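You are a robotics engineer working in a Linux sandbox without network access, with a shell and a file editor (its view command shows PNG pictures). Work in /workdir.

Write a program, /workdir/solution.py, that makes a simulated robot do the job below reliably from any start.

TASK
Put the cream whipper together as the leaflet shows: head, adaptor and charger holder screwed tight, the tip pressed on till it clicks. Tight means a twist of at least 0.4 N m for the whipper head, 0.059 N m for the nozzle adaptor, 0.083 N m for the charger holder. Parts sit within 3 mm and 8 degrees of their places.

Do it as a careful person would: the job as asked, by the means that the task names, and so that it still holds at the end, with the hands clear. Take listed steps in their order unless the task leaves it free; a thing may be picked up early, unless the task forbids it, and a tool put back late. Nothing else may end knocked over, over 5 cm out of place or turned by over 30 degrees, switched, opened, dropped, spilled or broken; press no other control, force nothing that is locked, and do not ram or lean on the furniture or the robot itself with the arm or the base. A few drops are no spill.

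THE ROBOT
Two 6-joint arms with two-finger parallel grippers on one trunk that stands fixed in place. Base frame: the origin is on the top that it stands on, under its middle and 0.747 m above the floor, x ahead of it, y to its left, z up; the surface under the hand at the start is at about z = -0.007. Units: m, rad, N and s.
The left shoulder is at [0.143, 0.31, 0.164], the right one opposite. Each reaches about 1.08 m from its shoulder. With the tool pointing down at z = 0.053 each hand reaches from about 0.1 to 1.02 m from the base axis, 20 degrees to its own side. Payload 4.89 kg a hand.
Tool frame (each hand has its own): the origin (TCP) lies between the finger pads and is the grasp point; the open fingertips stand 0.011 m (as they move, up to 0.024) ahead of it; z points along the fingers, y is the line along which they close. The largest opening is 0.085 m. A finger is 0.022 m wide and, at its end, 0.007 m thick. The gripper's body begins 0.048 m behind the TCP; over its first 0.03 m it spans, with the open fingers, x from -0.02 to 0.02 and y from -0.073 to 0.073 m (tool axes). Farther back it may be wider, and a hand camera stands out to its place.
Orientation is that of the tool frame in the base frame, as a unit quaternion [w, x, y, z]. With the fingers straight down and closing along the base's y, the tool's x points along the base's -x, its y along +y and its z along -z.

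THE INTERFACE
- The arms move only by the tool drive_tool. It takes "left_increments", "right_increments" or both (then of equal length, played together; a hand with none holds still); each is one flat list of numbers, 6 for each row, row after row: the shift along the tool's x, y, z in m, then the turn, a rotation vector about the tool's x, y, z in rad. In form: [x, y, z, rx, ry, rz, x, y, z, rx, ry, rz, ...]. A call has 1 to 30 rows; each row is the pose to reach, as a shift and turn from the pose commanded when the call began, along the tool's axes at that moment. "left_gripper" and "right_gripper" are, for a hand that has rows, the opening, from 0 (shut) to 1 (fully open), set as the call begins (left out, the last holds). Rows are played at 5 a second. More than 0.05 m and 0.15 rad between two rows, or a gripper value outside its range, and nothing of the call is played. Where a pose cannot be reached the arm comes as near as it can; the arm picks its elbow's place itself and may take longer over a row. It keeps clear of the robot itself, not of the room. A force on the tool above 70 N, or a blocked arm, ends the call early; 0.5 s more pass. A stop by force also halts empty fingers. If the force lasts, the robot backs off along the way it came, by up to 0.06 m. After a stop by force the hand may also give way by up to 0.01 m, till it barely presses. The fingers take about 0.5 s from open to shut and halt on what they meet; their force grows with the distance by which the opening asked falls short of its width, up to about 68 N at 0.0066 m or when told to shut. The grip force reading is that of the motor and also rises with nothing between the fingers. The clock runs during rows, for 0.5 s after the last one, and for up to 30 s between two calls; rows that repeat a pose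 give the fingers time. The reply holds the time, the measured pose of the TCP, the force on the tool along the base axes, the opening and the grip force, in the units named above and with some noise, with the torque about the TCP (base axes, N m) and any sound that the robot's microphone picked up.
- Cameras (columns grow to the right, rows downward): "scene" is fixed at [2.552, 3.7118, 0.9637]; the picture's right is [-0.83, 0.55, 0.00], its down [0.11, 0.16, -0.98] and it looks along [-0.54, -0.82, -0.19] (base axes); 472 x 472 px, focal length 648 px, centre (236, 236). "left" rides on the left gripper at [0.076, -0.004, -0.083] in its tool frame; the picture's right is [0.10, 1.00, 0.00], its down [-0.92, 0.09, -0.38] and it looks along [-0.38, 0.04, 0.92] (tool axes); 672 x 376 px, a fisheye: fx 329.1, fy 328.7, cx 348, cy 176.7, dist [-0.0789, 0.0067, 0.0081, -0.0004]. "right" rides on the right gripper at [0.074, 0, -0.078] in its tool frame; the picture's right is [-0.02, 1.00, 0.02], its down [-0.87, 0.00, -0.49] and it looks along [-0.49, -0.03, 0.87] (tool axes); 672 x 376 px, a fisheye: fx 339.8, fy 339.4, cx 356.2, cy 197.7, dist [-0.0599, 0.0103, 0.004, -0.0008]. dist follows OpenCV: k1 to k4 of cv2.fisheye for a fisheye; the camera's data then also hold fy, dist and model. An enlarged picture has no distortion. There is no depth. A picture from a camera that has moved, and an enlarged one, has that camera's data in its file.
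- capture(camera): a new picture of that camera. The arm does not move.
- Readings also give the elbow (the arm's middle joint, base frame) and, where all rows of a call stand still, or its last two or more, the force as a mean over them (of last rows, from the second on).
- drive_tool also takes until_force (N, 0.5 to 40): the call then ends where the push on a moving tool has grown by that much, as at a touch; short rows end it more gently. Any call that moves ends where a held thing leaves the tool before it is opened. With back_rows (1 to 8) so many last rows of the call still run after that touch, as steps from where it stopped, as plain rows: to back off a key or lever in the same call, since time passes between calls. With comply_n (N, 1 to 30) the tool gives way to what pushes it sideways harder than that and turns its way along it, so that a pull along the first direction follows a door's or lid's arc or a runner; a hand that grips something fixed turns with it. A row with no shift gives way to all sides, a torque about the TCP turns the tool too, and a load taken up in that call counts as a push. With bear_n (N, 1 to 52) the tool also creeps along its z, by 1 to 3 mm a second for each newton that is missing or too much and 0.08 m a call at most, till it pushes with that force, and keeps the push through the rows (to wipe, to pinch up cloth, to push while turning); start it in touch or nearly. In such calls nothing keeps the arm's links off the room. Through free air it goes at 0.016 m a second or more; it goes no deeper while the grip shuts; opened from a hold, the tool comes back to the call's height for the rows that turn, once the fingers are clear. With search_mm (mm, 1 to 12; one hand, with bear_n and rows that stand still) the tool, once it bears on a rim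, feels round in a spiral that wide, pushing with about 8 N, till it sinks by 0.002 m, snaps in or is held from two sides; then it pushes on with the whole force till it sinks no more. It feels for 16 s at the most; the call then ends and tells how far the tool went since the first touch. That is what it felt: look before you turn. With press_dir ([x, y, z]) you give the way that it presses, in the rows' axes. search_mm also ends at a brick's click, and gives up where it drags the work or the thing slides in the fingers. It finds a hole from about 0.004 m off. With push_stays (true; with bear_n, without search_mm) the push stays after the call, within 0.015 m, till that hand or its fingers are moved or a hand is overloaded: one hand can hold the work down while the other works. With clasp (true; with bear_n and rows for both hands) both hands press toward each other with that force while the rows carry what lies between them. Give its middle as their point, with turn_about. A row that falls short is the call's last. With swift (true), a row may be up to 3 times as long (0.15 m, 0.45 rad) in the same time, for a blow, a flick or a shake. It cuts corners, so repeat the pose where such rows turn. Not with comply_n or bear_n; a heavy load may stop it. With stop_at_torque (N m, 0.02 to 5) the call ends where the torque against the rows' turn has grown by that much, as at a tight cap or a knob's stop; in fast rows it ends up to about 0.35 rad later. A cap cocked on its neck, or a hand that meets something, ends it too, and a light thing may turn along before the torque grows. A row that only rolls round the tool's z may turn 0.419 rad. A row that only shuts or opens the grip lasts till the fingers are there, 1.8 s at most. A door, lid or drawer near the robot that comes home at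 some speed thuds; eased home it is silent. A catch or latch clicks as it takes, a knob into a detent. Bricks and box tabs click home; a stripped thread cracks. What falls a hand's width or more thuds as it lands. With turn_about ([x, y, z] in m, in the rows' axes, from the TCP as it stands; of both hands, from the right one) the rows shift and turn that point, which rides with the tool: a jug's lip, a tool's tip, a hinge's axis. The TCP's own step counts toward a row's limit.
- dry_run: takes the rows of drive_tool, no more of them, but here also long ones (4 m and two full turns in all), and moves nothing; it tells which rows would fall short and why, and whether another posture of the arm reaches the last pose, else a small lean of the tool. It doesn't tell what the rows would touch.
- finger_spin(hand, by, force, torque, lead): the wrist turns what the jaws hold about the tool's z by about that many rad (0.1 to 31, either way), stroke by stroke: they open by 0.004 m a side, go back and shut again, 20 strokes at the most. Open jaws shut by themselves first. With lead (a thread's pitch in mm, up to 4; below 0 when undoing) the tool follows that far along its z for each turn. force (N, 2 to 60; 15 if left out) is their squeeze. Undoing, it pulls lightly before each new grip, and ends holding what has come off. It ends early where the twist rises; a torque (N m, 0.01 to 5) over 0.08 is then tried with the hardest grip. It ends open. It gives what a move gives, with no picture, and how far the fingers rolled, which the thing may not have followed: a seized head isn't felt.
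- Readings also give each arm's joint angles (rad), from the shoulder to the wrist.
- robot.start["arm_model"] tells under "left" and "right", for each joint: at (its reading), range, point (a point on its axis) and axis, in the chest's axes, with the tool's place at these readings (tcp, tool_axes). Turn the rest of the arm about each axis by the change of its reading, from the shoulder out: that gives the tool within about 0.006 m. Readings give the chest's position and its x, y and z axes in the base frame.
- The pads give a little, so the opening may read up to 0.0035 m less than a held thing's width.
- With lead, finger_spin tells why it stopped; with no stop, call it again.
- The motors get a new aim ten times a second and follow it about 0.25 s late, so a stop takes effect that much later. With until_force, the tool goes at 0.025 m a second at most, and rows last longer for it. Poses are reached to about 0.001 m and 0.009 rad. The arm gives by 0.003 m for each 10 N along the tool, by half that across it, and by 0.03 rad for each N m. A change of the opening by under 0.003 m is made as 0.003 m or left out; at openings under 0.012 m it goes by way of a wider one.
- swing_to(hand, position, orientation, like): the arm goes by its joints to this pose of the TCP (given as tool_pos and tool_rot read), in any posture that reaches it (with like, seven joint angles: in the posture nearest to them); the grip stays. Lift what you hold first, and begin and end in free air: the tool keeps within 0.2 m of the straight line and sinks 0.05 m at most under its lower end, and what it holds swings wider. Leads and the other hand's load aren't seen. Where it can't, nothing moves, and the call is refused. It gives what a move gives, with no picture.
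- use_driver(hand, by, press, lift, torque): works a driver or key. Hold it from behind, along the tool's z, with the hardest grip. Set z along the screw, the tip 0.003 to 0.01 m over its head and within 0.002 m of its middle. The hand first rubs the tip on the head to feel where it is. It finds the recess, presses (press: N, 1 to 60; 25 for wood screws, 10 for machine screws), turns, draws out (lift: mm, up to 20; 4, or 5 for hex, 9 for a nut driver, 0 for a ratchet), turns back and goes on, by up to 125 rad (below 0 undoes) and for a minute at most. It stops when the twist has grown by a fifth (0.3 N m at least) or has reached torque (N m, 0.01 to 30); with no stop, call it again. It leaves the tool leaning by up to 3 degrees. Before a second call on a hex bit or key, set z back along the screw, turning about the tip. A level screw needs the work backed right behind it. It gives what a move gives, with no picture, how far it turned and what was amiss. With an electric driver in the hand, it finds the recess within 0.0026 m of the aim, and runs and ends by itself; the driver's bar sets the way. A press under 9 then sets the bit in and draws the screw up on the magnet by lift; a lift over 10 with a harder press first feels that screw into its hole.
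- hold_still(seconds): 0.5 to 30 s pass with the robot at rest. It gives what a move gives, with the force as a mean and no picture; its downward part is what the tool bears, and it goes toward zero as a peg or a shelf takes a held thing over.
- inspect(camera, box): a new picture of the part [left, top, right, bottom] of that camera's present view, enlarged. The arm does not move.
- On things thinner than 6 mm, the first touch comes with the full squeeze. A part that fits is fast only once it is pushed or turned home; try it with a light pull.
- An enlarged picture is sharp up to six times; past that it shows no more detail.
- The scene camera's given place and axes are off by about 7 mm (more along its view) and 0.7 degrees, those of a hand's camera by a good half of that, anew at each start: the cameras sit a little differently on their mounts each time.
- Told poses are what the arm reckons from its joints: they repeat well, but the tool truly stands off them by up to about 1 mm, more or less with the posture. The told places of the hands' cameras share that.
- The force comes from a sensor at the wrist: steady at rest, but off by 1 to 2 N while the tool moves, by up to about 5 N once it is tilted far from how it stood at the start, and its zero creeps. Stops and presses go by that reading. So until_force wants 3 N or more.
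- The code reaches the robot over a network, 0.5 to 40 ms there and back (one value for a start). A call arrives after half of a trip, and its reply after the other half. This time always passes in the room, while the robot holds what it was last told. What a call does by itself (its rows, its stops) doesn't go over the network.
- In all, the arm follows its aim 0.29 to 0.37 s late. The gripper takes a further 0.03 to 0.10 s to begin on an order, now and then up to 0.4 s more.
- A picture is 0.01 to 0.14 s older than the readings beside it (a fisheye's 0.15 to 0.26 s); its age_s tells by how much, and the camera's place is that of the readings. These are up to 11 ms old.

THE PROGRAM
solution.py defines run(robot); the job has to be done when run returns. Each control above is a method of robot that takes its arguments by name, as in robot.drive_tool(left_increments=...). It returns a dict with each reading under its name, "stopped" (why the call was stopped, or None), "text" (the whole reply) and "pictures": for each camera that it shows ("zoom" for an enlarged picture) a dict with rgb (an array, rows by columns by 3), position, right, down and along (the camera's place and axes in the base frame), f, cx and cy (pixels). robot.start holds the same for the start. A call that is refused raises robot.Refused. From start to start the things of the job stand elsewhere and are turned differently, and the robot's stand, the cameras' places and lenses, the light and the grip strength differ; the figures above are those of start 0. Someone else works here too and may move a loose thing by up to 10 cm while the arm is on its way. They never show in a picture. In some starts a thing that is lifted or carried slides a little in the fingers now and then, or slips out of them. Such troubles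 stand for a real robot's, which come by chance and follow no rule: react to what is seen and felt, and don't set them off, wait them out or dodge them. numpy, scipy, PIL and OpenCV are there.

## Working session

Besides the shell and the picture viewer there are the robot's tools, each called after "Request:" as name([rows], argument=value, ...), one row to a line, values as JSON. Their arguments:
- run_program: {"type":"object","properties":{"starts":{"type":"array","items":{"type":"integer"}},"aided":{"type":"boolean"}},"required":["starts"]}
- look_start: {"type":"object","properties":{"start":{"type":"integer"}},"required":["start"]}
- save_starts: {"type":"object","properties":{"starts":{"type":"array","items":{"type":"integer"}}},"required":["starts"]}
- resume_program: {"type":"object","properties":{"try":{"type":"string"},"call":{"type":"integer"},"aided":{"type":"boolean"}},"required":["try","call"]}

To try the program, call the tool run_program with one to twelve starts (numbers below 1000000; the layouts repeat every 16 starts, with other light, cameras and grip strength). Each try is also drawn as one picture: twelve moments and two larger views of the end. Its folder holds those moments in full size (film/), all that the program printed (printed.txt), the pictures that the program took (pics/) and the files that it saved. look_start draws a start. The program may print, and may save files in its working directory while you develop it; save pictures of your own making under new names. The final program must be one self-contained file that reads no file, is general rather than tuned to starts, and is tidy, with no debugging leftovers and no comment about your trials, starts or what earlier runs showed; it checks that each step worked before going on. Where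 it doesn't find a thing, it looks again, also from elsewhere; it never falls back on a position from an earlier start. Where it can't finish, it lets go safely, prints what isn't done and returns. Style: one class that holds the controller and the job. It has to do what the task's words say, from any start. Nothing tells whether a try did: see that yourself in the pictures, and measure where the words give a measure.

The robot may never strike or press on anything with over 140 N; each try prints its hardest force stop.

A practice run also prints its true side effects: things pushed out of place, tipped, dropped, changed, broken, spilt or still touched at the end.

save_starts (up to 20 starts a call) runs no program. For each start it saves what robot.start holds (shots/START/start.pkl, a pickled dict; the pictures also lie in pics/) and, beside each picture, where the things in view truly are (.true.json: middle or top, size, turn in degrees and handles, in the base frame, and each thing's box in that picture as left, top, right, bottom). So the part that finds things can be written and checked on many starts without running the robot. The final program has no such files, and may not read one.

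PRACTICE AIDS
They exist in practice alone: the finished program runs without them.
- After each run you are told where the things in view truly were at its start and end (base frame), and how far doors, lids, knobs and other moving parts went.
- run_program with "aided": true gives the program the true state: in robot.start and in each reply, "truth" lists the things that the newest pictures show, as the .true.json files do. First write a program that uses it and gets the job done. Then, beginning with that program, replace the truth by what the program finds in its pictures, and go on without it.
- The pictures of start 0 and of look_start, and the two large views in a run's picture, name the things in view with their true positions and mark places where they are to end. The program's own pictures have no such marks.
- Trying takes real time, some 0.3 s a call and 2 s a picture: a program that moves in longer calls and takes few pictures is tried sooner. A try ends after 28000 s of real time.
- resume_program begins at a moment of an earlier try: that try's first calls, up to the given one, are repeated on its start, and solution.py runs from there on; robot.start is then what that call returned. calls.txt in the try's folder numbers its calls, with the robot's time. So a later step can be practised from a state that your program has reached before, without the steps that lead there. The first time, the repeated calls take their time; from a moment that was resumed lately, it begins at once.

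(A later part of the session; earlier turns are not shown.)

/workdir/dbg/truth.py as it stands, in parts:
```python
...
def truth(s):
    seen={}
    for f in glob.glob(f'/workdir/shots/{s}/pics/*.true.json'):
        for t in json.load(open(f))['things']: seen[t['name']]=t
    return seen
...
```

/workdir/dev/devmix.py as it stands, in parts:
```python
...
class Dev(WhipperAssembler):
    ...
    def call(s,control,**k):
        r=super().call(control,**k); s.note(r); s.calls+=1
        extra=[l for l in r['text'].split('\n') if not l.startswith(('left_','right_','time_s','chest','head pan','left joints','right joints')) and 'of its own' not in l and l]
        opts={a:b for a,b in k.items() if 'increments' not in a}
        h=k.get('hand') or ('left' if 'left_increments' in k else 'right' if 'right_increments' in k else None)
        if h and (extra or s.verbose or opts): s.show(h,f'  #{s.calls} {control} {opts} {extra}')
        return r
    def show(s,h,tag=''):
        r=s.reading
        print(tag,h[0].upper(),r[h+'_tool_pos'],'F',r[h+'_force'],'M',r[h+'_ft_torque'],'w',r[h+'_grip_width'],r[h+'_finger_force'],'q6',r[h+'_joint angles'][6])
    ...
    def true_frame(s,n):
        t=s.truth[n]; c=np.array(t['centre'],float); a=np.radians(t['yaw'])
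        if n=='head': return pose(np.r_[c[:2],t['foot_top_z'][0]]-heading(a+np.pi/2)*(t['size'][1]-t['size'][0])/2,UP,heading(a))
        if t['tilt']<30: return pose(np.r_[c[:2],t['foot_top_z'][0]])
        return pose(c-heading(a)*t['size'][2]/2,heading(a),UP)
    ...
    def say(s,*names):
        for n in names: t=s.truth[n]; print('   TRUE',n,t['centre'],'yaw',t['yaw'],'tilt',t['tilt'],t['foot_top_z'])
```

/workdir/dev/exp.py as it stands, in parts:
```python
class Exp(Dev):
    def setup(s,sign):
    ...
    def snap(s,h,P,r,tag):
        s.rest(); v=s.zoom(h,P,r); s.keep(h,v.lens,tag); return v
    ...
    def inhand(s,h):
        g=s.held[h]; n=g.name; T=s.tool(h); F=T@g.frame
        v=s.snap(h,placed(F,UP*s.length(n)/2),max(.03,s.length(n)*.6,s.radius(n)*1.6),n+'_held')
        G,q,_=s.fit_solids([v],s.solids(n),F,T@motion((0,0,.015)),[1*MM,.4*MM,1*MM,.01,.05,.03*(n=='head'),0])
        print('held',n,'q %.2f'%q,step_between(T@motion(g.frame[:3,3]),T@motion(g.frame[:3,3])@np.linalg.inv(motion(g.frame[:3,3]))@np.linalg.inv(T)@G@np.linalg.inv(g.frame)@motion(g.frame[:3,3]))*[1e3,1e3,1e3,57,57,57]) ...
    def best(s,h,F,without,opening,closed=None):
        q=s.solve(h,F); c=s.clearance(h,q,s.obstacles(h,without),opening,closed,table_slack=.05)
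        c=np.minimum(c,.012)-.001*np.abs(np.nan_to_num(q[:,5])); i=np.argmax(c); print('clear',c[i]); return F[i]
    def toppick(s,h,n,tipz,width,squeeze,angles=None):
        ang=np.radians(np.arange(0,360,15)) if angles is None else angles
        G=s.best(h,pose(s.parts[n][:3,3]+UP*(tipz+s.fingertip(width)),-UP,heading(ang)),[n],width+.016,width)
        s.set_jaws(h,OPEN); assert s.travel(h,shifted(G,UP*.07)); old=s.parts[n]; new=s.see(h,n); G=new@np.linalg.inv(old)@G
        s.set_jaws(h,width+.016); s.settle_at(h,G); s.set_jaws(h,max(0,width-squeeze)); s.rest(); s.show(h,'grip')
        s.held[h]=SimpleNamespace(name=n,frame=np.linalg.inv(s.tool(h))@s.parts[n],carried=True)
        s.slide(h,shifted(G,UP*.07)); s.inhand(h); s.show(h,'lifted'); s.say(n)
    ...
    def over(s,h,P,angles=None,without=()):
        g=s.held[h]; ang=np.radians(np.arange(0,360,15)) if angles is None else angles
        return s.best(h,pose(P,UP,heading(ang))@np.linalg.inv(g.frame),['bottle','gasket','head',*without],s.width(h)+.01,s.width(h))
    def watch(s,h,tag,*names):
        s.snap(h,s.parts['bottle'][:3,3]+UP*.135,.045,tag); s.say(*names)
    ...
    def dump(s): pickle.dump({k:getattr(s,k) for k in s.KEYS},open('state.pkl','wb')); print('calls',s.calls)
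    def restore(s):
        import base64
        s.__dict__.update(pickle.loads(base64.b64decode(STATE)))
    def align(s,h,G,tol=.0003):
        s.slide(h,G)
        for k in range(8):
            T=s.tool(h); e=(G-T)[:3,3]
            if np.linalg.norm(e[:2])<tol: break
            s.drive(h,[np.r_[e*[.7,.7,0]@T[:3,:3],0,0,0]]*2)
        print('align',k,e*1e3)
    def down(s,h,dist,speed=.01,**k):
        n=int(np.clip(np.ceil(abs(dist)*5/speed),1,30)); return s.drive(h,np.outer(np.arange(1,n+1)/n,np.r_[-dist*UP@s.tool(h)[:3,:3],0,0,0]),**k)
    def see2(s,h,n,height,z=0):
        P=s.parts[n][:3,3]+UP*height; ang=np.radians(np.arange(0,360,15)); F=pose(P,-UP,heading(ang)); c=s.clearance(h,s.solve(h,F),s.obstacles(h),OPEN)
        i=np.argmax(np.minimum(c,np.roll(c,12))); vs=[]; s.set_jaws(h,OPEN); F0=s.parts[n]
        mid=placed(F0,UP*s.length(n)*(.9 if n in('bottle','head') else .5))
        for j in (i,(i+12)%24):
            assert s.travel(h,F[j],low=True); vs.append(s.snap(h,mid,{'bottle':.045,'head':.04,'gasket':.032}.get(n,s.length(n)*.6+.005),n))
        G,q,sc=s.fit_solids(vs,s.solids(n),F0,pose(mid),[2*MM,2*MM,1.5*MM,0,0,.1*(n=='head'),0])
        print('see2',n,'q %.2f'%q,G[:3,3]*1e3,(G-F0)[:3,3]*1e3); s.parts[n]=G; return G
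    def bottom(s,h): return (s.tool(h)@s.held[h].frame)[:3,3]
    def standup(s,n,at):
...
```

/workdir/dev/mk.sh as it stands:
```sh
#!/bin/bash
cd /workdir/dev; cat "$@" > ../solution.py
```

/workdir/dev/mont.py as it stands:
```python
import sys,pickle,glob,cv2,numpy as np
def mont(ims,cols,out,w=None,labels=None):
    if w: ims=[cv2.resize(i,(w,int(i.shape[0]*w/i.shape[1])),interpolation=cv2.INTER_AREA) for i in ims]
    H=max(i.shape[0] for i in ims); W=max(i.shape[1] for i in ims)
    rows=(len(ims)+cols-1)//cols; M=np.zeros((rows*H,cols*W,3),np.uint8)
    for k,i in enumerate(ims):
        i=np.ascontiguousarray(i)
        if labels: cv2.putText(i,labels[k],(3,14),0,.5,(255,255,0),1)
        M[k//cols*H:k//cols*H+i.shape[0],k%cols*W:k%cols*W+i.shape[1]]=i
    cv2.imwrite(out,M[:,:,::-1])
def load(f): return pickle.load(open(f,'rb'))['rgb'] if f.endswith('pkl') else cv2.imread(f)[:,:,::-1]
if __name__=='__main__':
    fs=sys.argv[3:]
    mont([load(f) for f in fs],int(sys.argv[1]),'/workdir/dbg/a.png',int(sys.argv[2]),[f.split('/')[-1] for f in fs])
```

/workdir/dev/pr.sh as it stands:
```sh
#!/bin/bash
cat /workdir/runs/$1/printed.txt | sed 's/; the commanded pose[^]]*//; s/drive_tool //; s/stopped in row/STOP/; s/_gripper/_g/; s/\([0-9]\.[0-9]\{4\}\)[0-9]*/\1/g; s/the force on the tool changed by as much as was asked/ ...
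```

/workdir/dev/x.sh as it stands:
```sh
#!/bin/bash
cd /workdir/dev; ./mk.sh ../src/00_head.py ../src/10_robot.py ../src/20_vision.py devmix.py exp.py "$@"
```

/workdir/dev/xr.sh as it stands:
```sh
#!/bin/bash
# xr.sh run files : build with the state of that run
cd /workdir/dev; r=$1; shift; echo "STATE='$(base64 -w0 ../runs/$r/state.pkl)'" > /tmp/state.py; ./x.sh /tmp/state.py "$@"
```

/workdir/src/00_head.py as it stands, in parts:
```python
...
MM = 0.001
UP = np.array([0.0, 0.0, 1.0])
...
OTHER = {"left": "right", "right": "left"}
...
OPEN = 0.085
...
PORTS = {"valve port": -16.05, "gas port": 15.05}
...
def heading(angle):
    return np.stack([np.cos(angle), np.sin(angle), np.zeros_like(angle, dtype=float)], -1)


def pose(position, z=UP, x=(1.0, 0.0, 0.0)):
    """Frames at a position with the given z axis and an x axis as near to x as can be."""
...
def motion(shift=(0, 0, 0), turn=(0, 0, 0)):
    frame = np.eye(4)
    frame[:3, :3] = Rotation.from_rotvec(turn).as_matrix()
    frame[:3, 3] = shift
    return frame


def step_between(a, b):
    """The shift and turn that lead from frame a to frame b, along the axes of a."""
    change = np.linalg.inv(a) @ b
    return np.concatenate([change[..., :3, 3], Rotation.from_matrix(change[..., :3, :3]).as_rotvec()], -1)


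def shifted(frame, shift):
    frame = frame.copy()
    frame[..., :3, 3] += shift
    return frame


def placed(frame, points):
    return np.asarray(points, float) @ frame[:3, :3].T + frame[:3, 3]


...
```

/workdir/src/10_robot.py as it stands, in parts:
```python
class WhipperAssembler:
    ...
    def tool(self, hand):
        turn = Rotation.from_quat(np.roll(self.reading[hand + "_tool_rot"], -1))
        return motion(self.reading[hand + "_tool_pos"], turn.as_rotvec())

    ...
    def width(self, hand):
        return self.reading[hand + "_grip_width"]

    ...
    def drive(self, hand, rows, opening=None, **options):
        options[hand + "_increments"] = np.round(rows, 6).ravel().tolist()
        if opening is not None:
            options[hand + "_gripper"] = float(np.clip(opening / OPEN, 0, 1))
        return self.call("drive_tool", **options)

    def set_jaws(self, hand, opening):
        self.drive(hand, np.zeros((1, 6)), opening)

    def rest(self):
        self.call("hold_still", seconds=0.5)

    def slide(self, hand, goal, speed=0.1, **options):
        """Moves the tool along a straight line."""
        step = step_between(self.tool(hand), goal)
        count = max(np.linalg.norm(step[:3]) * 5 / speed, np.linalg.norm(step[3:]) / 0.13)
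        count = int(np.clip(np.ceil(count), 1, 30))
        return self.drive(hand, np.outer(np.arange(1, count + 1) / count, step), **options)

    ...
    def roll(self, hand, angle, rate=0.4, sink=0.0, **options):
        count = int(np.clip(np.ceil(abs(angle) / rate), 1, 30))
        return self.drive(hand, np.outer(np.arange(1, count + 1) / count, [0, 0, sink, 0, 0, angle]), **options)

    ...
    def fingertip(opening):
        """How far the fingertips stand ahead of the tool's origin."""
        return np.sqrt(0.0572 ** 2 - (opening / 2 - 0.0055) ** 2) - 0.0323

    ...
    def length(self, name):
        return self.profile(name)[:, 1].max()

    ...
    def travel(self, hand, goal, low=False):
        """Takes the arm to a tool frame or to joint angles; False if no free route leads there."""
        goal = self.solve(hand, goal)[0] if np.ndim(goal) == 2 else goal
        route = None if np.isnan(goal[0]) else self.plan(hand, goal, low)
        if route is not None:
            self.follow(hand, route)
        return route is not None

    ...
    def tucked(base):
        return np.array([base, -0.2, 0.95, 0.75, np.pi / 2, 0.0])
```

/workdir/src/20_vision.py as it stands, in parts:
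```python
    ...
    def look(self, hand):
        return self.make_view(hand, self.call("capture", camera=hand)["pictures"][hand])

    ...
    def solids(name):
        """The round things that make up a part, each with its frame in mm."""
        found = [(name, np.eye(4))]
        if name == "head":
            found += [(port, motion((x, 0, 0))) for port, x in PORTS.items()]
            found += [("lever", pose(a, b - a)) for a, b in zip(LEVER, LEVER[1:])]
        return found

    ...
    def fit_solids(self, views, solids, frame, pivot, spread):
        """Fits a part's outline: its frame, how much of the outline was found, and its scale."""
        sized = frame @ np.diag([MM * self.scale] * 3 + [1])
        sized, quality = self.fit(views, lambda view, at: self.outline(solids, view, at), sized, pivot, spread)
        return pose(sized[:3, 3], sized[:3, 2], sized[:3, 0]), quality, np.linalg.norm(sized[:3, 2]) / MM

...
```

View /workdir/dbg/a.png

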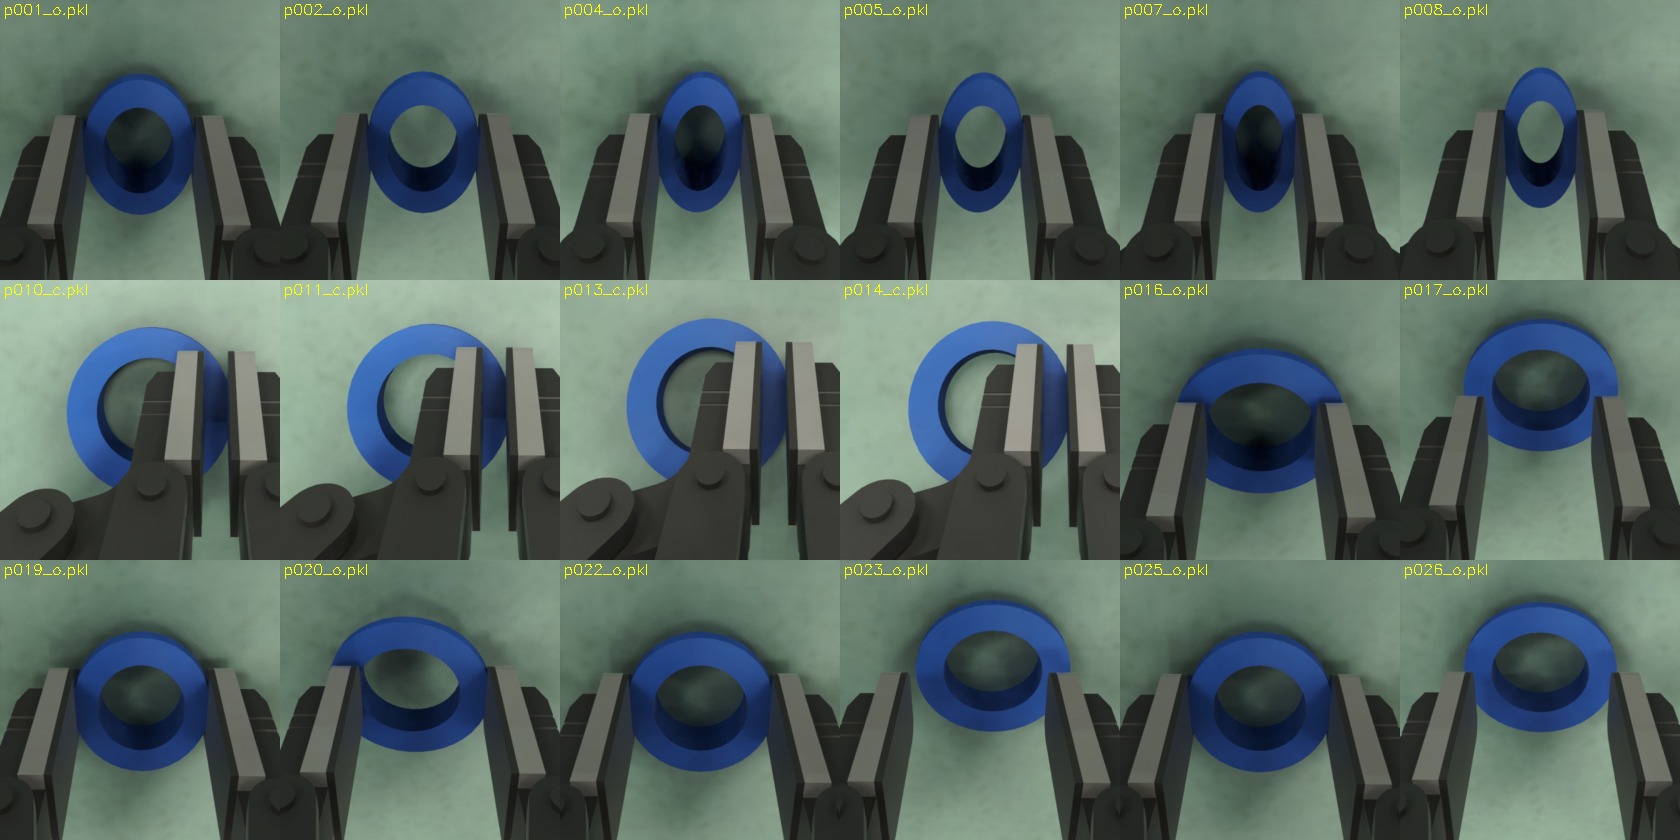

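```bash
cd /workdir/dev && cat > e12.py <<'E'
def run(robot):
    d=Exp(robot); d.restore(); W,H='left','right'; d.verbose=True; d.held[W]=None
    B=np.array([.1734,-.0495,-.0055]); d.parts['bottle']=pose(B)
    G=pose(B+UP*(.125+d.fingertip(.03)),-UP,d.tool(W)[:3,0])
    d.set_jaws(W,.03); d.slide(W,shifted(G,UP*.008)); d.watch(H,'g','gasket')
    for f in (3,6,10,15,25,40):
        d.drive(W,np.zeros((6,6)),bear_n=f); d.watch(H,'g','gasket')
    d.slide(W,shifted(G,UP*.04)); d.watch(H,'g','gasket'); d.set_jaws(W,OPEN); d.watch(W,'g','gasket','bottle')
    d.dump()
E
./xr.sh 011_start2 e12.py
```

```text
(no output)
```

Request:
resume_program(try="014_start2", call=74, aided=true)

```text
start 2: the program ran to its end; ended at 118 s after 30 calls; force stops 0; side effects: whipper bottle is still touched; picture: runs/015_start2/film.png
truly, at the start (base frame, m): whipper bottle middle [0.174, -0.05, 0.055], turned 169.0 degrees; head gasket middle [0.218, 0.086, -0.001], turned 171.0 degrees; valve piston middle [0.472, 0.073, 0.005], turned -18.0 degrees; gas charger middle [0.291, 0.095, 0.024], turned -32.0 degrees; whipper head middle [0.392, 0.113, 0.014], turned -67.0 degrees; nozzle adaptor middle [0.106, 0.025, 0.003], turned -166.0 degrees; charger holder middle [0.251, 0.317, 0.006], turned 2.0 degrees; piping tip middle [0.243, -0.054, 0.002], turned 50.0 degrees; leaflet middle [0.616, 0.045, 0.135], turned -85.0 degrees; grey drying board middle [0.341, -0.067, 0.001], turned -56.0 degrees
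truly, at the end (base frame, m): whipper bottle middle [0.173, -0.05, 0.055], turned 169.0 degrees; head gasket middle [0.174, -0.05, 0.114], turned 158.0 degrees; valve piston middle [0.472, 0.073, 0.005], turned -18.0 degrees; gas charger middle [0.291, 0.095, 0.024], turned -32.0 degrees; whipper head middle [0.392, 0.113, 0.014], turned -67.0 degrees; nozzle adaptor middle [0.106, 0.025, 0.003], turned -166.0 degrees; charger holder middle [0.251, 0.317, 0.006], turned 2.0 degrees; piping tip middle [0.243, -0.054, 0.002], turned 50.0 degrees; grey drying board middle [0.341, -0.067, 0.001], turned -56.0 degrees; leaflet middle [0.616, 0.045, 0.135], turned -85.0 degrees
  #3 drive_tool {'left_gripper': 0.3529411764705882} [] L [0.1735, -0.0492, 0.1686] F [0.1, 0.3, -0.2] M [-0.04, 0.02, -0.02] w 0.03 0.1 q6 0.017
  #4 drive_tool {} [] L [0.1731, -0.0497, 0.1515] F [-0.2, 0.1, 0.2] M [-0.01, -0.03, -0.01] w 0.03 0.0 q6 0.003
   TRUE gasket [0.173, -0.05, 0.119] yaw 157.0 tilt 1 [0.114, 0.125]
  #7 drive_tool {'bear_n': 3} [] L [0.1732, -0.0499, 0.1473] F [-0.7, 1.2, 5.0] M [0.01, -0.05, -0.02] w 0.03 0.0 q6 0.005
   TRUE gasket [0.173, -0.05, 0.119] yaw 157.0 tilt 1 [0.114, 0.125]
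  #10 drive_tool {'bear_n': 6} [] L [0.1732, -0.0499, 0.1473] F [-0.8, 1.3, 5.6] M [0.02, -0.05, -0.02] w 0.03 0.4 q6 0.005
   TRUE gasket [0.173, -0.05, 0.119] yaw 157.0 tilt 1 [0.114, 0.125]
  #13 drive_tool {'bear_n': 10} [] L [0.1729, -0.0502, 0.1468] F [-1.6, 2.3, 9.9] M [-0.07, 0.06, -0.07] w 0.0303 1.3 q6 0.003
   TRUE gasket [0.173, -0.05, 0.119] yaw 158.0 tilt 2 [0.113, 0.125]
  #16 drive_tool {'bear_n': 15} [] L [0.1733, -0.0504, 0.1464] F [-1.4, 3.9, 14.7] M [0.03, -0.06, -0.09] w 0.0303 0.9 q6 0.003
   TRUE gasket [0.173, -0.05, 0.119] yaw 158.0 tilt 0 [0.114, 0.124]
  #19 drive_tool {'bear_n': 25} [] L [0.1738, -0.0505, 0.1449] F [-1.5, 3.8, 23.3] M [0.02, 0.05, -0.12] w 0.0307 3.4 q6 0.003
   TRUE gasket [0.174, -0.051, 0.117] yaw 158.0 tilt 1 [0.112, 0.122]
  #22 drive_tool {'bear_n': 40} [] L [0.1742, -0.0509, 0.1421] F [-4.0, 7.7, 40.2] M [0.19, 0.16, 0.13] w 0.0311 6.6 q6 0.003
   TRUE gasket [0.174, -0.051, 0.114] yaw 158.0 tilt 0 [0.11, 0.119]
  #25 drive_tool {} ['stopped in row 3 (left hand): the held thing left the tool; the commanded pose is now the measured one'] L [0.1723, -0.0484, 0.167] F [-0.1, -0.2, -0.4] M [0.03, -0.02, -0.02] w 0.03 0.2 q6 0.005
   TRUE gasket [0.174, -0.05, 0.114] yaw 158.0 tilt 0 [0.11, 0.119]
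  #28 drive_tool {'left_gripper': 1.0} [] L [0.1723, -0.0485, 0.167] F [-0.2, 0.0, -0.5] M [0.0, -0.03, -0.03] w 0.0851 0.1 q6 0.005
   TRUE gasket [0.174, -0.05, 0.114] yaw 158.0 tilt 0 [0.11, 0.119]
   TRUE bottle [0.173, -0.05, 0.055] yaw 169.0 tilt 0 [-0.006, 0.116]
calls 30
```

```bash
cd /workdir/dev && python3 mont.py 7 240 ../runs/014_start2/p*_g?.pkl ../runs/015_start2/p*_g.pkl
```

```text
(no output)
```

View /workdir/dbg/a.png

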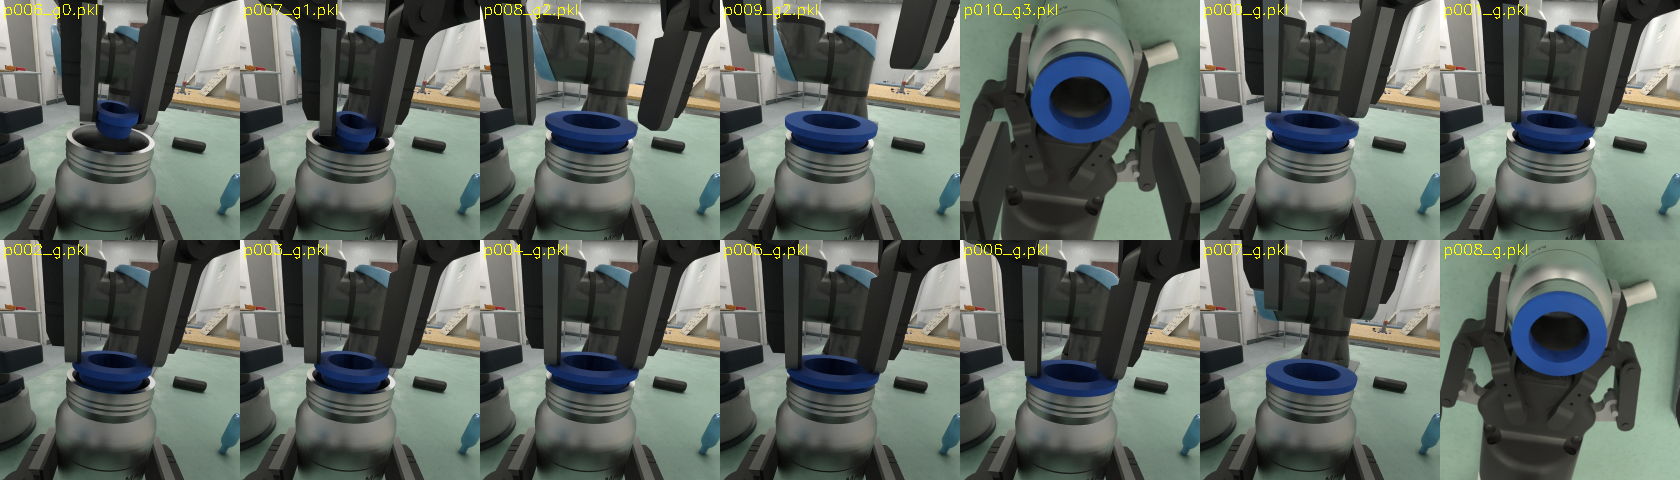

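```bash
cd /workdir/dev
head -3 ../runs/015_start2/calls.txt; tail -2 ../runs/015_start2/calls.txt
cat > e13.py <<'E'
def run(robot):
    d=Exp(robot); d.restore(); W,H='left','right'; B=d.parts['bottle'][:3,3]
    a=np.arctan2(*d.parts['head'][1::-1,0])
    d.toppick(W,'head',.006,.0542,.06,np.array([a+np.pi/2,a-np.pi/2]))
    G=d.over(W,B+UP*.125)@motion(turn=(0,0,-2.8)); assert d.travel(W,shifted(G,UP*.03)); d.inhand(W)
    G=pose(B+UP*.125,UP,(G@d.held[W].frame)[:3,0])@np.linalg.inv(d.held[W].frame)
    d.align(W,shifted(G,UP*.003)); d.watch(H,'h0','head')
    d.down(W,.02,until_force=5); print(d.bottom(W)); d.watch(H,'h1','head','gasket')
    for k in range(9):
        a=np.pi*(1.5 if k==0 else 1)
        stop=d.roll(W,a,.3 if k<4 else .1,sink=.0004*a,stop_at_torque=.3)['stopped']
        d.look(H); d.say('head')
        if stop: break
        T=d.tool(W); d.set_jaws(W,.068); d.slide(W,shifted(T,UP*.034)); d.roll(W,-np.pi); d.align(W,pose(np.r_[B[:2],T[2,3]],-UP,-T[:3,0]),.0005); d.set_jaws(W,0)
    d.verbose=True
    for k in range(12):
        d.drive(W,[[0,0,0,0,0,.015]]*3)
        if abs(d.reading['left_ft_torque'][2])>.6: break
    d.rest(); d.show(W); d.show(H); d.watch(H,'h2','head','bottle'); d.verbose=False
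    d.parts['head']=d.tool(W)@d.held[W].frame; d.parts['head']=pose(d.parts['head'][:3,3],UP,d.parts['head'][:3,0]); d.held[W]=None
    d.set_jaws(W,.068); d.slide(W,shifted(d.tool(W),UP*.06)); d.see2(W,'head',.09); d.say('head','gasket','bottle')
    d.dump()
E
./xr.sh 015_start2 e13.py
```

```text
1 0.9 s drive_tool
2 1.8 s drive_tool
3 4.5 s drive_tool
103 117.6 s hold_still
104 117.6 s inspect
```

Request:
resume_program(try="015_start2", call=104, aided=true)

```text
start 2: the program ran to its end; ended at 195 s after 56 calls; force stops 0; side effects: whipper bottle is still touched; picture: runs/016_start2/film.png
truly, at the start (base frame, m): whipper bottle middle [0.174, -0.05, 0.055], turned 169.0 degrees; head gasket middle [0.218, 0.086, -0.001], turned 171.0 degrees; valve piston middle [0.472, 0.073, 0.005], turned -18.0 degrees; gas charger middle [0.291, 0.095, 0.024], turned -32.0 degrees; whipper head middle [0.392, 0.113, 0.014], turned -67.0 degrees; nozzle adaptor middle [0.106, 0.025, 0.003], turned -166.0 degrees; charger holder middle [0.251, 0.317, 0.006], turned 2.0 degrees; piping tip middle [0.243, -0.054, 0.002], turned 50.0 degrees; leaflet middle [0.616, 0.045, 0.135], turned -85.0 degrees; grey drying board middle [0.341, -0.067, 0.001], turned -56.0 degrees
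truly, at the end (base frame, m): whipper bottle middle [0.174, -0.049, 0.055], turned 169.0 degrees; head gasket middle [0.203, -0.065, 0.015], turned 65.0 degrees; valve piston middle [0.472, 0.073, 0.005], turned -18.0 degrees; gas charger middle [0.291, 0.095, 0.024], turned -32.0 degrees; whipper head middle [0.348, 0.101, 0.014], turned -91.0 degrees; nozzle adaptor middle [0.106, 0.025, 0.003], turned -166.0 degrees; charger holder middle [0.251, 0.317, 0.006], turned 2.0 degrees; piping tip middle [0.243, -0.054, 0.002], turned 50.0 degrees; grey drying board middle [0.341, -0.067, 0.001], turned -56.0 degrees; leaflet middle [0.616, 0.045, 0.135], turned -85.0 degrees
, 0.1326] F [2.2, -1.0, 0.8] M [0.03, -0.02, -0.02] w 0.0 44.7 q6 1.913
   TRUE head [0.348, 0.101, 0.014] yaw -91.0 tilt 0 [-0.006, 0.033]
  #31 drive_tool {} [] L [0.1734, -0.0491, 0.1326] F [-0.1, -0.3, -0.1] M [0.05, 0.0, -0.03] w 0.0 43.7 q6 1.927
  #32 drive_tool {} [] L [0.1733, -0.0491, 0.1325] F [-0.4, 0.1, 0.4] M [-0.01, -0.05, -0.02] w 0.0 44.1 q6 1.908
  #33 drive_tool {} [] L [0.1734, -0.0491, 0.1325] F [-0.1, 0.1, 0.3] M [-0.02, -0.02, -0.02] w 0.0 44.1 q6 1.901
  #34 drive_tool {} [] L [0.1734, -0.0491, 0.1324] F [-0.2, -0.1, 0.4] M [0.0, -0.02, -0.03] w 0.0 44.2 q6 1.883
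  #35 drive_tool {} [] L [0.1734, -0.0491, 0.1324] F [-0.2, -0.1, 0.3] M [0.01, -0.02, -0.04] w 0.0 43.6 q6 1.866
  #36 drive_tool {} [] L [0.1734, -0.0491, 0.1324] F [0.0, -0.3, 0.2] M [0.02, 0.01, -0.04] w 0.0 44.8 q6 1.85
  #37 drive_tool {} [] L [0.1734, -0.0491, 0.1323] F [0.1, -0.4, 0.2] M [0.04, 0.02, -0.03] w 0.0 43.8 q6 1.836
  #38 drive_tool {} [] L [0.1734, -0.0491, 0.1323] F [0.4, -0.2, 0.3] M [0.01, 0.06, -0.02] w 0.0 44.2 q6 1.822
  #39 drive_tool {} [] L [0.1734, -0.0491, 0.1322] F [0.4, 0.0, 0.2] M [-0.02, 0.08, -0.03] w 0.0 43.9 q6 1.808
  #40 drive_tool {} [] L [0.1734, -0.0491, 0.1323] F [0.2, -0.5, 0.0] M [0.03, 0.04, -0.04] w 0.0 44.1 q6 1.792
  #41 drive_tool {} [] L [0.1734, -0.0491, 0.1323] F [-0.7, -0.1, 0.7] M [0.0, -0.02, -0.03] w 0.0 44.8 q6 1.775
  #42 drive_tool {} [] L [0.1733, -0.0492, 0.1323] F [-0.4, 0.1, 1.1] M [-0.03, 0.01, -0.01] w 0.0 43.7 q6 1.766
 L [0.1733, -0.0492, 0.1323] F [-0.4, 0.0, 0.4] M [-0.01, 0.03, -0.02] w 0.0 45.0 q6 1.766
 R [0.178, -0.0609, 0.0672] F [-0.4, 0.2, -3.8] M [0.42, 0.27, -0.11] w 0.0562 54.5 q6 0.016
   TRUE head [0.348, 0.101, 0.014] yaw -91.0 tilt 0 [-0.006, 0.033]
   TRUE bottle [0.174, -0.049, 0.055] yaw 169.0 tilt 0 [-0.006, 0.116]
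  #46 drive_tool {'left_gripper': 0.8} [] L [0.1734, -0.0496, 0.133] F [-2.0, 1.7, 6.2] M [-0.01, -0.24, 0.19] w 0.0048 0.1 q6 1.768
  #48 drive_tool {'left_gripper': 1.0} [] L [0.1734, -0.0491, 0.1924] F [0.1, -0.2, -0.4] M [0.02, 0.01, -0.04] w 0.0096 0.0 q6 1.766
  #53 drive_tool {} ['heard: thud'] L [0.1714, -0.0485, 0.1946] F [0.0, 0.2, 0.3] M [-0.03, 0.0, -0.02] w 0.0851 0.1 q6 1.693
see2 head q 0.06 [172.5142 -48.9288 104.889 ] [ 0.3284  0.0573 -0.0918]
   TRUE head [0.348, 0.101, 0.014] yaw -91.0 tilt 0 [-0.006, 0.033]
   TRUE gasket [0.203, -0.065, 0.015] yaw 65.0 tilt 90 [-0.012, 0.042]
   TRUE bottle [0.174, -0.049, 0.055] yaw 169.0 tilt 0 [-0.006, 0.116]
calls 56
```

```bash
cd /workdir/dev && ./pr.sh 016_start2 170 | sed -n 3,10p; cat >> exp.py <<'E'
    def fetch(s,h,n,pick,hover):
        for k in range(5):
            try:
                if abs(s.parts[n][2,2])<.5: s.standup(n,{'adaptor':.019,'holder':.045,'tip':.024,'charger':.04,'piston':.016}[n])
                pick(); assert s.width(h)>.003
                G=hover(); assert s.travel(h,shifted(G,UP*.03)); s.inhand(h); assert s.width(h)>.003
                return G
            except (RuntimeError,AssertionError) as e:
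                import traceback; print('LOST',n,repr(e),traceback.extract_tb(e.__traceback__)[-1].line[:80])
                s.held[h]=None; s.set_jaws(h,OPEN); s.travel(h,pose([.3,.1,.35],-UP,(-1,0,0))); s.call('hold_still',seconds=5); s.look(h); s.say(n); s.parts[n]=s.true_frame(n)
                if abs(s.parts[n][2,2])<.5:
                    F=s.parts[n]; c=placed(F,UP*s.length(n)/2); s.travel(h,s.best(h,pose(c+UP*.09,-UP,heading(np.arange(0,6.2,.3))),[],OPEN)); v=s.snap(h,c,s.length(n)*.6+.005,n)
                    s.parts[n]=max((s.fit_solids([v],s.solids(n),pose(c-a*s.length(n)/2,a,UP),pose(c),[2*MM,2*MM,0,0,0,.1,0]) for a in (F[:3,2],-F[:3,2])),key=lambda r:r[1])[0]
    def port(s,p): return placed(s.parts['head'],(PORTS[p]*MM*s.scale,0,s.length(p)))
    def goal(s,h,P):
        g=s.held[h].frame; return pose(P,UP,(s.tool(h)@g)[:3,0])@np.linalg.inv(g)
E
python3 - <<'E'
s=open('e13.py').read()
a=s.index("    a=np.arctan2"); b=s.index("    G=pose(B+UP*.125")
s=s[:a]+"    G=d.fetch(W,'head',lambda:d.toppick(W,'head',.006,.0542,.06,np.arctan2(*d.parts['head'][1::-1,0])+np.array([np.pi/2,-np.pi/2])),lambda:d.over(W,B+UP*.125)@motion(turn=(0,0,-2.8)))\n"+s[b:]
open('e13.py','w').write(s)
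E
./xr.sh 015_start2 e13.py
```

```text
see head q 0.49 [381.2588 108.9034  -6.    ] [-0.1554  0.3968  0.    ]
  #7 {'left_g': 0.8258} [] L [0.3812,0.1083,0.0907] F [0.2,0.4,0.2] M [-0.08,0.03,-0.02] w 0.0699 0.1 q6 0.867
  #14 {'left_g': 0.0} [] L [0.381,0.1086,0.0208] F [0.7,0.1,0.3] M [-0.05,0.06,0.0] w 0.0544 54.2 q6 0.864
grip L [0.381,0.1086,0.0208] F [0.5,0.3,0.6] M [-0.1,0.04,0.0] w 0.0544 54.5 q6 0.864
  #16 {} ['STOP 4: the held thing left the tool] L [0.3812,0.1087,0.0904] F [0.2,0.4,-0.5] M [-0.06,0.01,-0.02] w 0.0 11.4 q6 0.866
held head q 0.02 [ 0.3206  0.0519  0.2678 -0.0264 -1.3177  0.0113]
lifted L [0.3811,0.1086,0.0904] F [0.1,0.3,-0.4] M [-0.05,0.01,-0.03] w 0.0 44.8 q6 0.866
   TRUE head [0.348,0.101,0.014] yaw -91.0 tilt 0 [-0.006,0.033]
```

Request:
resume_program(try="015_start2", call=104, aided=true)

```text
start 2: the program ran to its end; ended at 234 s after 91 calls; force stops 0; side effects: whipper tip on the floor; whipper bottle is still touched; picture: runs/017_start2/film.png
truly, at the start (base frame, m): whipper bottle middle [0.174, -0.05, 0.055], turned 169.0 degrees; head gasket middle [0.218, 0.086, -0.001], turned 171.0 degrees; valve piston middle [0.472, 0.073, 0.005], turned -18.0 degrees; gas charger middle [0.291, 0.095, 0.024], turned -32.0 degrees; whipper head middle [0.392, 0.113, 0.014], turned -67.0 degrees; nozzle adaptor middle [0.106, 0.025, 0.003], turned -166.0 degrees; charger holder middle [0.251, 0.317, 0.006], turned 2.0 degrees; piping tip middle [0.243, -0.054, 0.002], turned 50.0 degrees; leaflet middle [0.616, 0.045, 0.135], turned -85.0 degrees; grey drying board middle [0.341, -0.067, 0.001], turned -56.0 degrees
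truly, at the end (base frame, m): whipper bottle middle [0.173, -0.049, 0.055], turned 169.0 degrees; head gasket middle [0.174, -0.05, 0.115], turned 123.0 degrees; valve piston middle [0.472, 0.073, 0.005], turned -18.0 degrees; gas charger middle [0.291, 0.095, 0.024], turned -32.0 degrees; whipper head middle [0.145, 0.045, 0.013], turned 64.0 degrees; nozzle adaptor middle [0.105, 0.023, 0.003], turned -77.0 degrees; charger holder middle [0.251, 0.317, 0.006], turned 2.0 degrees; piping tip middle [0.773, -0.726, -0.738], turned -88.0 degrees; grey drying board middle [0.342, -0.067, 0.001], turned -56.0 degrees; leaflet middle [0.616, 0.045, 0.135], turned -85.0 degrees
0.3} ['stopped in row 3 (left hand): the held thing left the tool; the commanded pose is now the measured one'] L [0.1731, -0.0492, 0.1416] F [0.1, 0.5, 0.2] M [-0.1, 0.03, -0.03] w 0.0 44.0 q6 0.541
   TRUE head [0.145, 0.045, 0.013] yaw 64.0 tilt 177 [-0.009, 0.035]
  #67 drive_tool {} [] L [0.1732, -0.0493, 0.1419] F [0.0, 0.4, 0.1] M [-0.07, 0.01, -0.03] w 0.0 44.4 q6 0.529
  #68 drive_tool {} [] L [0.1731, -0.0493, 0.1418] F [-0.2, 0.5, 0.0] M [-0.09, -0.01, -0.04] w 0.0 44.5 q6 0.515
  #69 drive_tool {} [] L [0.1731, -0.0493, 0.1418] F [-0.3, 0.4, 0.3] M [-0.06, -0.04, -0.04] w 0.0 44.3 q6 0.501
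  #70 drive_tool {} [] L [0.1731, -0.0493, 0.1417] F [-0.3, 0.3, 0.1] M [-0.04, -0.04, -0.05] w 0.0 43.8 q6 0.485
  #71 drive_tool {} [] L [0.1731, -0.0493, 0.1417] F [-0.5, 0.4, 0.0] M [-0.06, -0.06, -0.05] w 0.0 43.8 q6 0.471
  #72 drive_tool {} [] L [0.1731, -0.0494, 0.1417] F [-0.2, 0.4, -0.1] M [-0.06, -0.02, -0.04] w 0.0 44.2 q6 0.456
  #73 drive_tool {} [] L [0.1731, -0.0494, 0.1416] F [0.0, 0.3, -0.1] M [-0.03, 0.02, -0.04] w 0.0 44.0 q6 0.438
  #74 drive_tool {} [] L [0.1731, -0.0494, 0.1416] F [0.1, 0.2, -0.2] M [-0.04, 0.02, -0.04] w 0.0 44.2 q6 0.429
  #75 drive_tool {} [] L [0.1731, -0.0493, 0.1421] F [-0.3, 0.2, -0.3] M [-0.05, -0.04, -0.05] w 0.0 44.7 q6 0.412
  #76 drive_tool {} [] L [0.173, -0.0493, 0.1421] F [0.3, 0.0, 0.1] M [-0.02, 0.04, -0.03] w 0.0 44.5 q6 0.394
  #77 drive_tool {} [] L [0.173, -0.0494, 0.142] F [0.0, 0.3, 0.1] M [-0.06, 0.01, -0.03] w 0.0 44.1 q6 0.38
  #78 drive_tool {} [] L [0.173, -0.0493, 0.142] F [0.3, 0.3, -0.1] M [-0.05, 0.05, -0.04] w 0.0 44.2 q6 0.365
 L [0.173, -0.0493, 0.142] F [0.1, 0.1, 0.2] M [-0.03, 0.03, -0.04] w 0.0 44.0 q6 0.367
 R [0.1777, -0.0612, 0.0674] F [-0.9, 0.2, -3.4] M [0.43, 0.25, -0.07] w 0.0562 55.1 q6 0.016
   TRUE head [0.145, 0.045, 0.013] yaw 64.0 tilt 177 [-0.009, 0.035]
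   TRUE bottle [0.173, -0.049, 0.055] yaw 169.0 tilt 0 [-0.006, 0.116]
  #82 drive_tool {'left_gripper': 0.8} [] L [0.173, -0.0493, 0.1418] F [0.2, 0.4, 0.3] M [-0.05, 0.04, -0.03] w 0.0677 0.1 q6 0.367
  #84 drive_tool {'left_gripper': 1.0} [] L [0.1729, -0.0491, 0.2021] F [-0.1, 0.3, -0.1] M [-0.03, 0.0, -0.03] w 0.0851 0.0 q6 0.367
see2 head q 0.05 [172.1005 -47.2386 113.9712] [-0.9036  2.5879  0.1593]
   TRUE head [0.145, 0.045, 0.013] yaw 64.0 tilt 177 [-0.009, 0.035]
   TRUE gasket [0.174, -0.05, 0.115] yaw 123.0 tilt 1 [0.11, 0.12]
   TRUE bottle [0.173, -0.049, 0.055] yaw 169.0 tilt 0 [-0.006, 0.116]
calls 91
```

```bash
cd /workdir/dev && ./pr.sh 017_start2 170 | grep -v '^clear' | sed -n 5,42p; python3 mont.py 7 240 ../runs/017_start2/p*.pkl
```

```text
grip L [0.3818,0.1098,0.0208] F [0.1,0.1,0.3] M [-0.04,-0.01,-0.01] w 0.0544 54.1 q6 0.859
held head q 0.49 [-0.7246  0.9963  0.7775 -0.2004 -0.3873  0.089 ]
lifted L [0.3815,0.1094,0.0903] F [0.0,0.1,-1.2] M [-0.02,-0.01,-0.02] w 0.0544 54.2 q6 0.864
   TRUE head [0.392,0.114,0.083] yaw -67.0 tilt 0 [0.063,0.103]
  #19 {} ['heard: thud','STOP 6: the held thing left the tool] L [0.3394,0.0595,0.1671] F [0.2,0.2,0.3] M [-0.03,0.04,-0.02] w 0.0 2.0 q6 1.36
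LOST head RuntimeError('the left arm did not get through') raise RuntimeError(f"the {hand} arm did not get through")
  #20 {'left_g': 1.0} [] L [0.3391,0.0595,0.167] F [0.0,0.3,0.0] M [-0.03,0.01,-0.02] w 0.0847 0.1 q6 1.36
   TRUE head [0.456,-0.07,0.013] yaw 94.0 tilt 177 [-0.009,0.035]
  #24 {'left_g': 1.0} [] L [0.3004,0.1002,0.3506] F [0.1,0.1,-0.2] M [0.0,0.01,-0.03] w 0.0847 0.0 q6 0.585
see head q 0.03 [465.9711 -70.9478  -9.    ] [-1.5009 -1.75    0.    ]
  #28 {'left_g': 0.8258} [] L [0.4672,-0.0681,0.0871] F [-0.3,-0.2,0.3] M [0.03,-0.03,-0.02] w 0.0707 0.1 q6 0.731
  #35 {'left_g': 0.0} [] L [0.4663,-0.0708,0.0186] F [0.2,0.5,0.3] M [-0.05,0.01,-0.02] w 0.0496 54.4 q6 0.81
grip L [0.4663,-0.0708,0.0186] F [0.1,0.2,0.1] M [-0.02,0.0,-0.03] w 0.0496 54.4 q6 0.81
held head q 0.04 [-0.2354 -0.0074  0.0586  0.0679 -0.1731  0.0923]
lifted L [0.4652,-0.0712,0.0873] F [-0.2,-0.2,-1.4] M [0.03,-0.05,-0.04] w 0.0496 55.1 q6 0.815
   TRUE head [0.455,-0.074,0.081] yaw 94.0 tilt 177 [0.059,0.104]
held head q 0.04 [-0.5263 -0.2172  0.5268  0.0071 -2.7519 -1.0028]
align 0 [ 0.0143 -0.1386  0.3725]
   TRUE head [0.176,-0.059,0.145] yaw -174.0 tilt 174 [0.121,0.17]
  #47 {'until_force': 5} ["STOP 7: force] L [0.1732,-0.0485,0.1428] F [-0.1,0.3,0.4] M [-0.03,0.03,-0.04] w 0.0496 54.4 q6 2.8
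[ 0.1737 -0.0495  0.1146]
   TRUE head [0.176,-0.059,0.137] yaw -174.0 tilt 174 [0.113,0.162]
   TRUE gasket [0.174,-0.05,0.114] yaw 158.0 tilt 0 [0.11,0.119]
  #50 {'stop_at_torque': 0.3} [] L [0.1746,-0.0486,0.1409] F [2.7,0.3,-0.8] M [-0.03,-0.01,-0.03] w 0.0492 51.3 q6 -1.922
   TRUE head [0.186,-0.045,0.135] yaw -83.0 tilt 172 [0.11,0.16]
  #52 {'left_g': 0.8} [] L [0.1735,-0.049,0.141] F [-0.1,0.2,-0.1] M [-0.03,-0.03,-0.03] w 0.0681 0.1 q6 -1.911
  #53 {} ['heard: thud,thud'] L [0.1739,-0.0481,0.1753] F [-0.2,0.4,-0.2] M [-0.06,-0.05,-0.04] w 0.0681 0.1 q6 -1.922
align 1 [-0.3 -0.2  0.5]
  #57 {'left_g': 0.0} [] L [0.1737,-0.0492,0.1404] F [0.0,0.2,-0.1] M [-0.03,0.0,-0.03] w 0.0 40.5 q6 1.237
  #58 {'stop_at_torque': 0.3} [] L [0.1736,-0.0495,0.1395] F [0.3,0.4,0.2] M [-0.06,0.02,-0.04] w 0.0 40.9 q6 -1.906
   TRUE head [0.145,0.045,0.013] yaw 64.0 tilt 177 [-0.009,0.035]
  #60 {'left_g': 0.8} [] L [0.1734,-0.0493,0.139] F [0.0,0.5,-0.2] M [-0.07,0.02,-0.04] w 0.0684 0.1 q6 -1.908
align 0 [-0.1  0.  -0.2]
  #64 {'left_g': 0.0} [] L [0.1734,-0.0495,0.1404] F [1.0,0.7,2.4] M [-0.22,0.19,0.01] w 0.0204 54.8 q6 1.232
  #65 {'stop_at_torque': 0.3} ['STOP 3: the held thing left the tool] L [0.1731,-0.0492,0.1416] F [0.1,0.5,0.2] M [-0.1,0.03,-0.03] w 0.0 44.0 q6 0.541
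   TRUE head [0.145,0.045,0.013] yaw 64.0 tilt 177 [-0.009,0.035]
  #67 L [0.1732,-0.0493,0.1419] F [0.0,0.4,0.1] M [-0.07,0.01,-0.03] w 0.0 44.4 q6 0.529
  #68 L [0.1731,-0.0493,0.1418] F [-0.2,0.5,0.0] M [-0.09,-0.01,-0.04] w 0.0 44.5 q6 0.515
```

View /workdir/dbg/a.png

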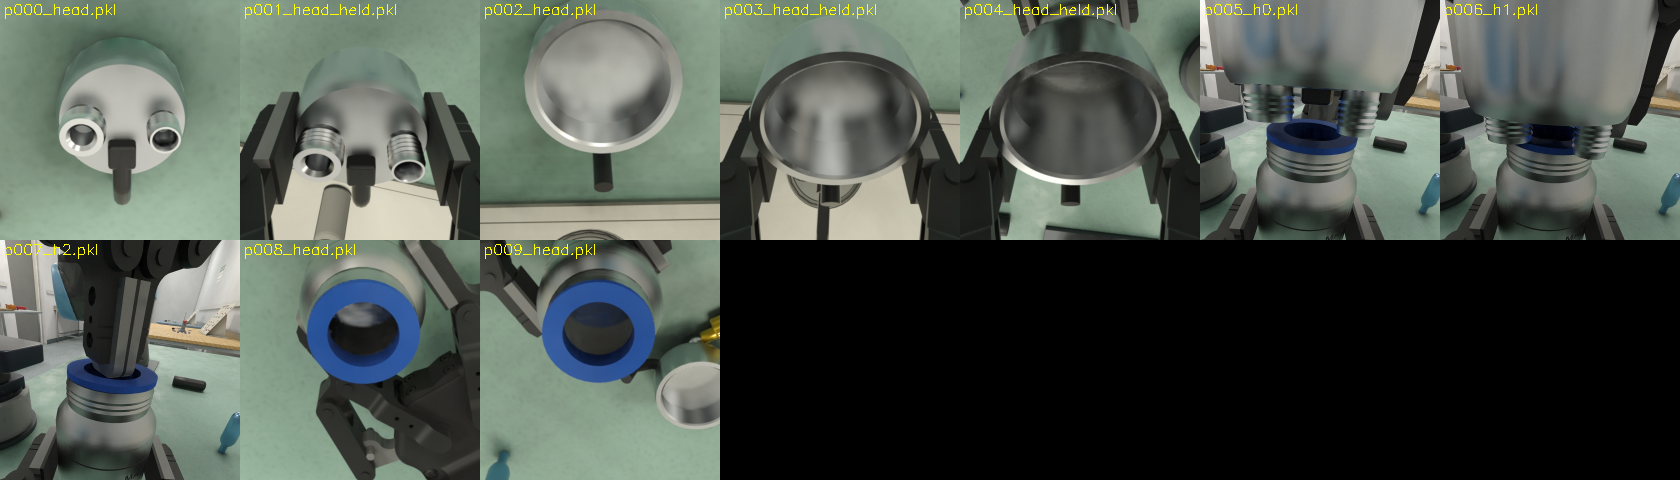

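```bash
cd /workdir/dev && cat > e14.py <<'E'
def run(robot):
    import builtins
    log=[]; pr=builtins.print; builtins.print=lambda *a,**k:None
    d=Exp(robot); d.setup({}); S=d.scale
    for n,tipz,w in (('gasket',.005,.044),('head',.006,.0542),('piston',.012,.0114),('head',.006,.0542),('gasket',.005,.044),('head',.006,.0542)):
        if d.truth[n]['tilt']>20: continue
        W='left' if d.parts[n][1,3]>-.1 else 'right'
        try:
            d.travel(OTHER[W],d.tucked(.3))
            d.toppick(W,n,tipz,w*S,.1,np.arctan2(*d.parts['head'][1::-1,0])+np.array([np.pi/2,-np.pi/2]) if n=='head' else None)
            assert d.width(W)>.003
            T=d.tool(W); g=d.held[W].frame
            d.slide(W,shifted(T,[0,0,.08])); assert d.width(W)>.003
            d.slide(W,shifted(T,[-.02,.05,.09])); assert d.width(W)>.003
            d.slide(W,shifted(T,[0,0,.08])); assert d.width(W)>.003
            d.slide(W,shifted(T,-UP*.06)); assert d.width(W)>.003
            d.inhand(W); log.append(f'{n} ok {(step_between(g,d.held[W].frame)*[1e3,1e3,1e3,57,57,57]).round(0)}'.replace(' 0.',' ').replace('-0.',' '))
            d.down(W,.013,until_force=4); d.set_jaws(W,w*S+.014); d.held[W]=None; d.slide(W,T)
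        except (RuntimeError,AssertionError) as e:
            import traceback
            at=d.tool(W)[:3,3]; d.held[W]=None; d.set_jaws(W,OPEN); d.slide(W,shifted(d.tool(W),UP*(.35-at[2]))); d.call('hold_still',seconds=3); d.look(W)
            log.append(f"{n} LOST {traceback.extract_tb(e.__traceback__)[-1].line[:40]} at {at} -> {d.truth[n]['centre']} tilt {d.truth[n]['tilt']}")
        d.look(W); d.parts[n]=d.true_frame(n)
    pr('\n'.join(log))
E
./x.sh e14.py
```

```text
(no output)
```

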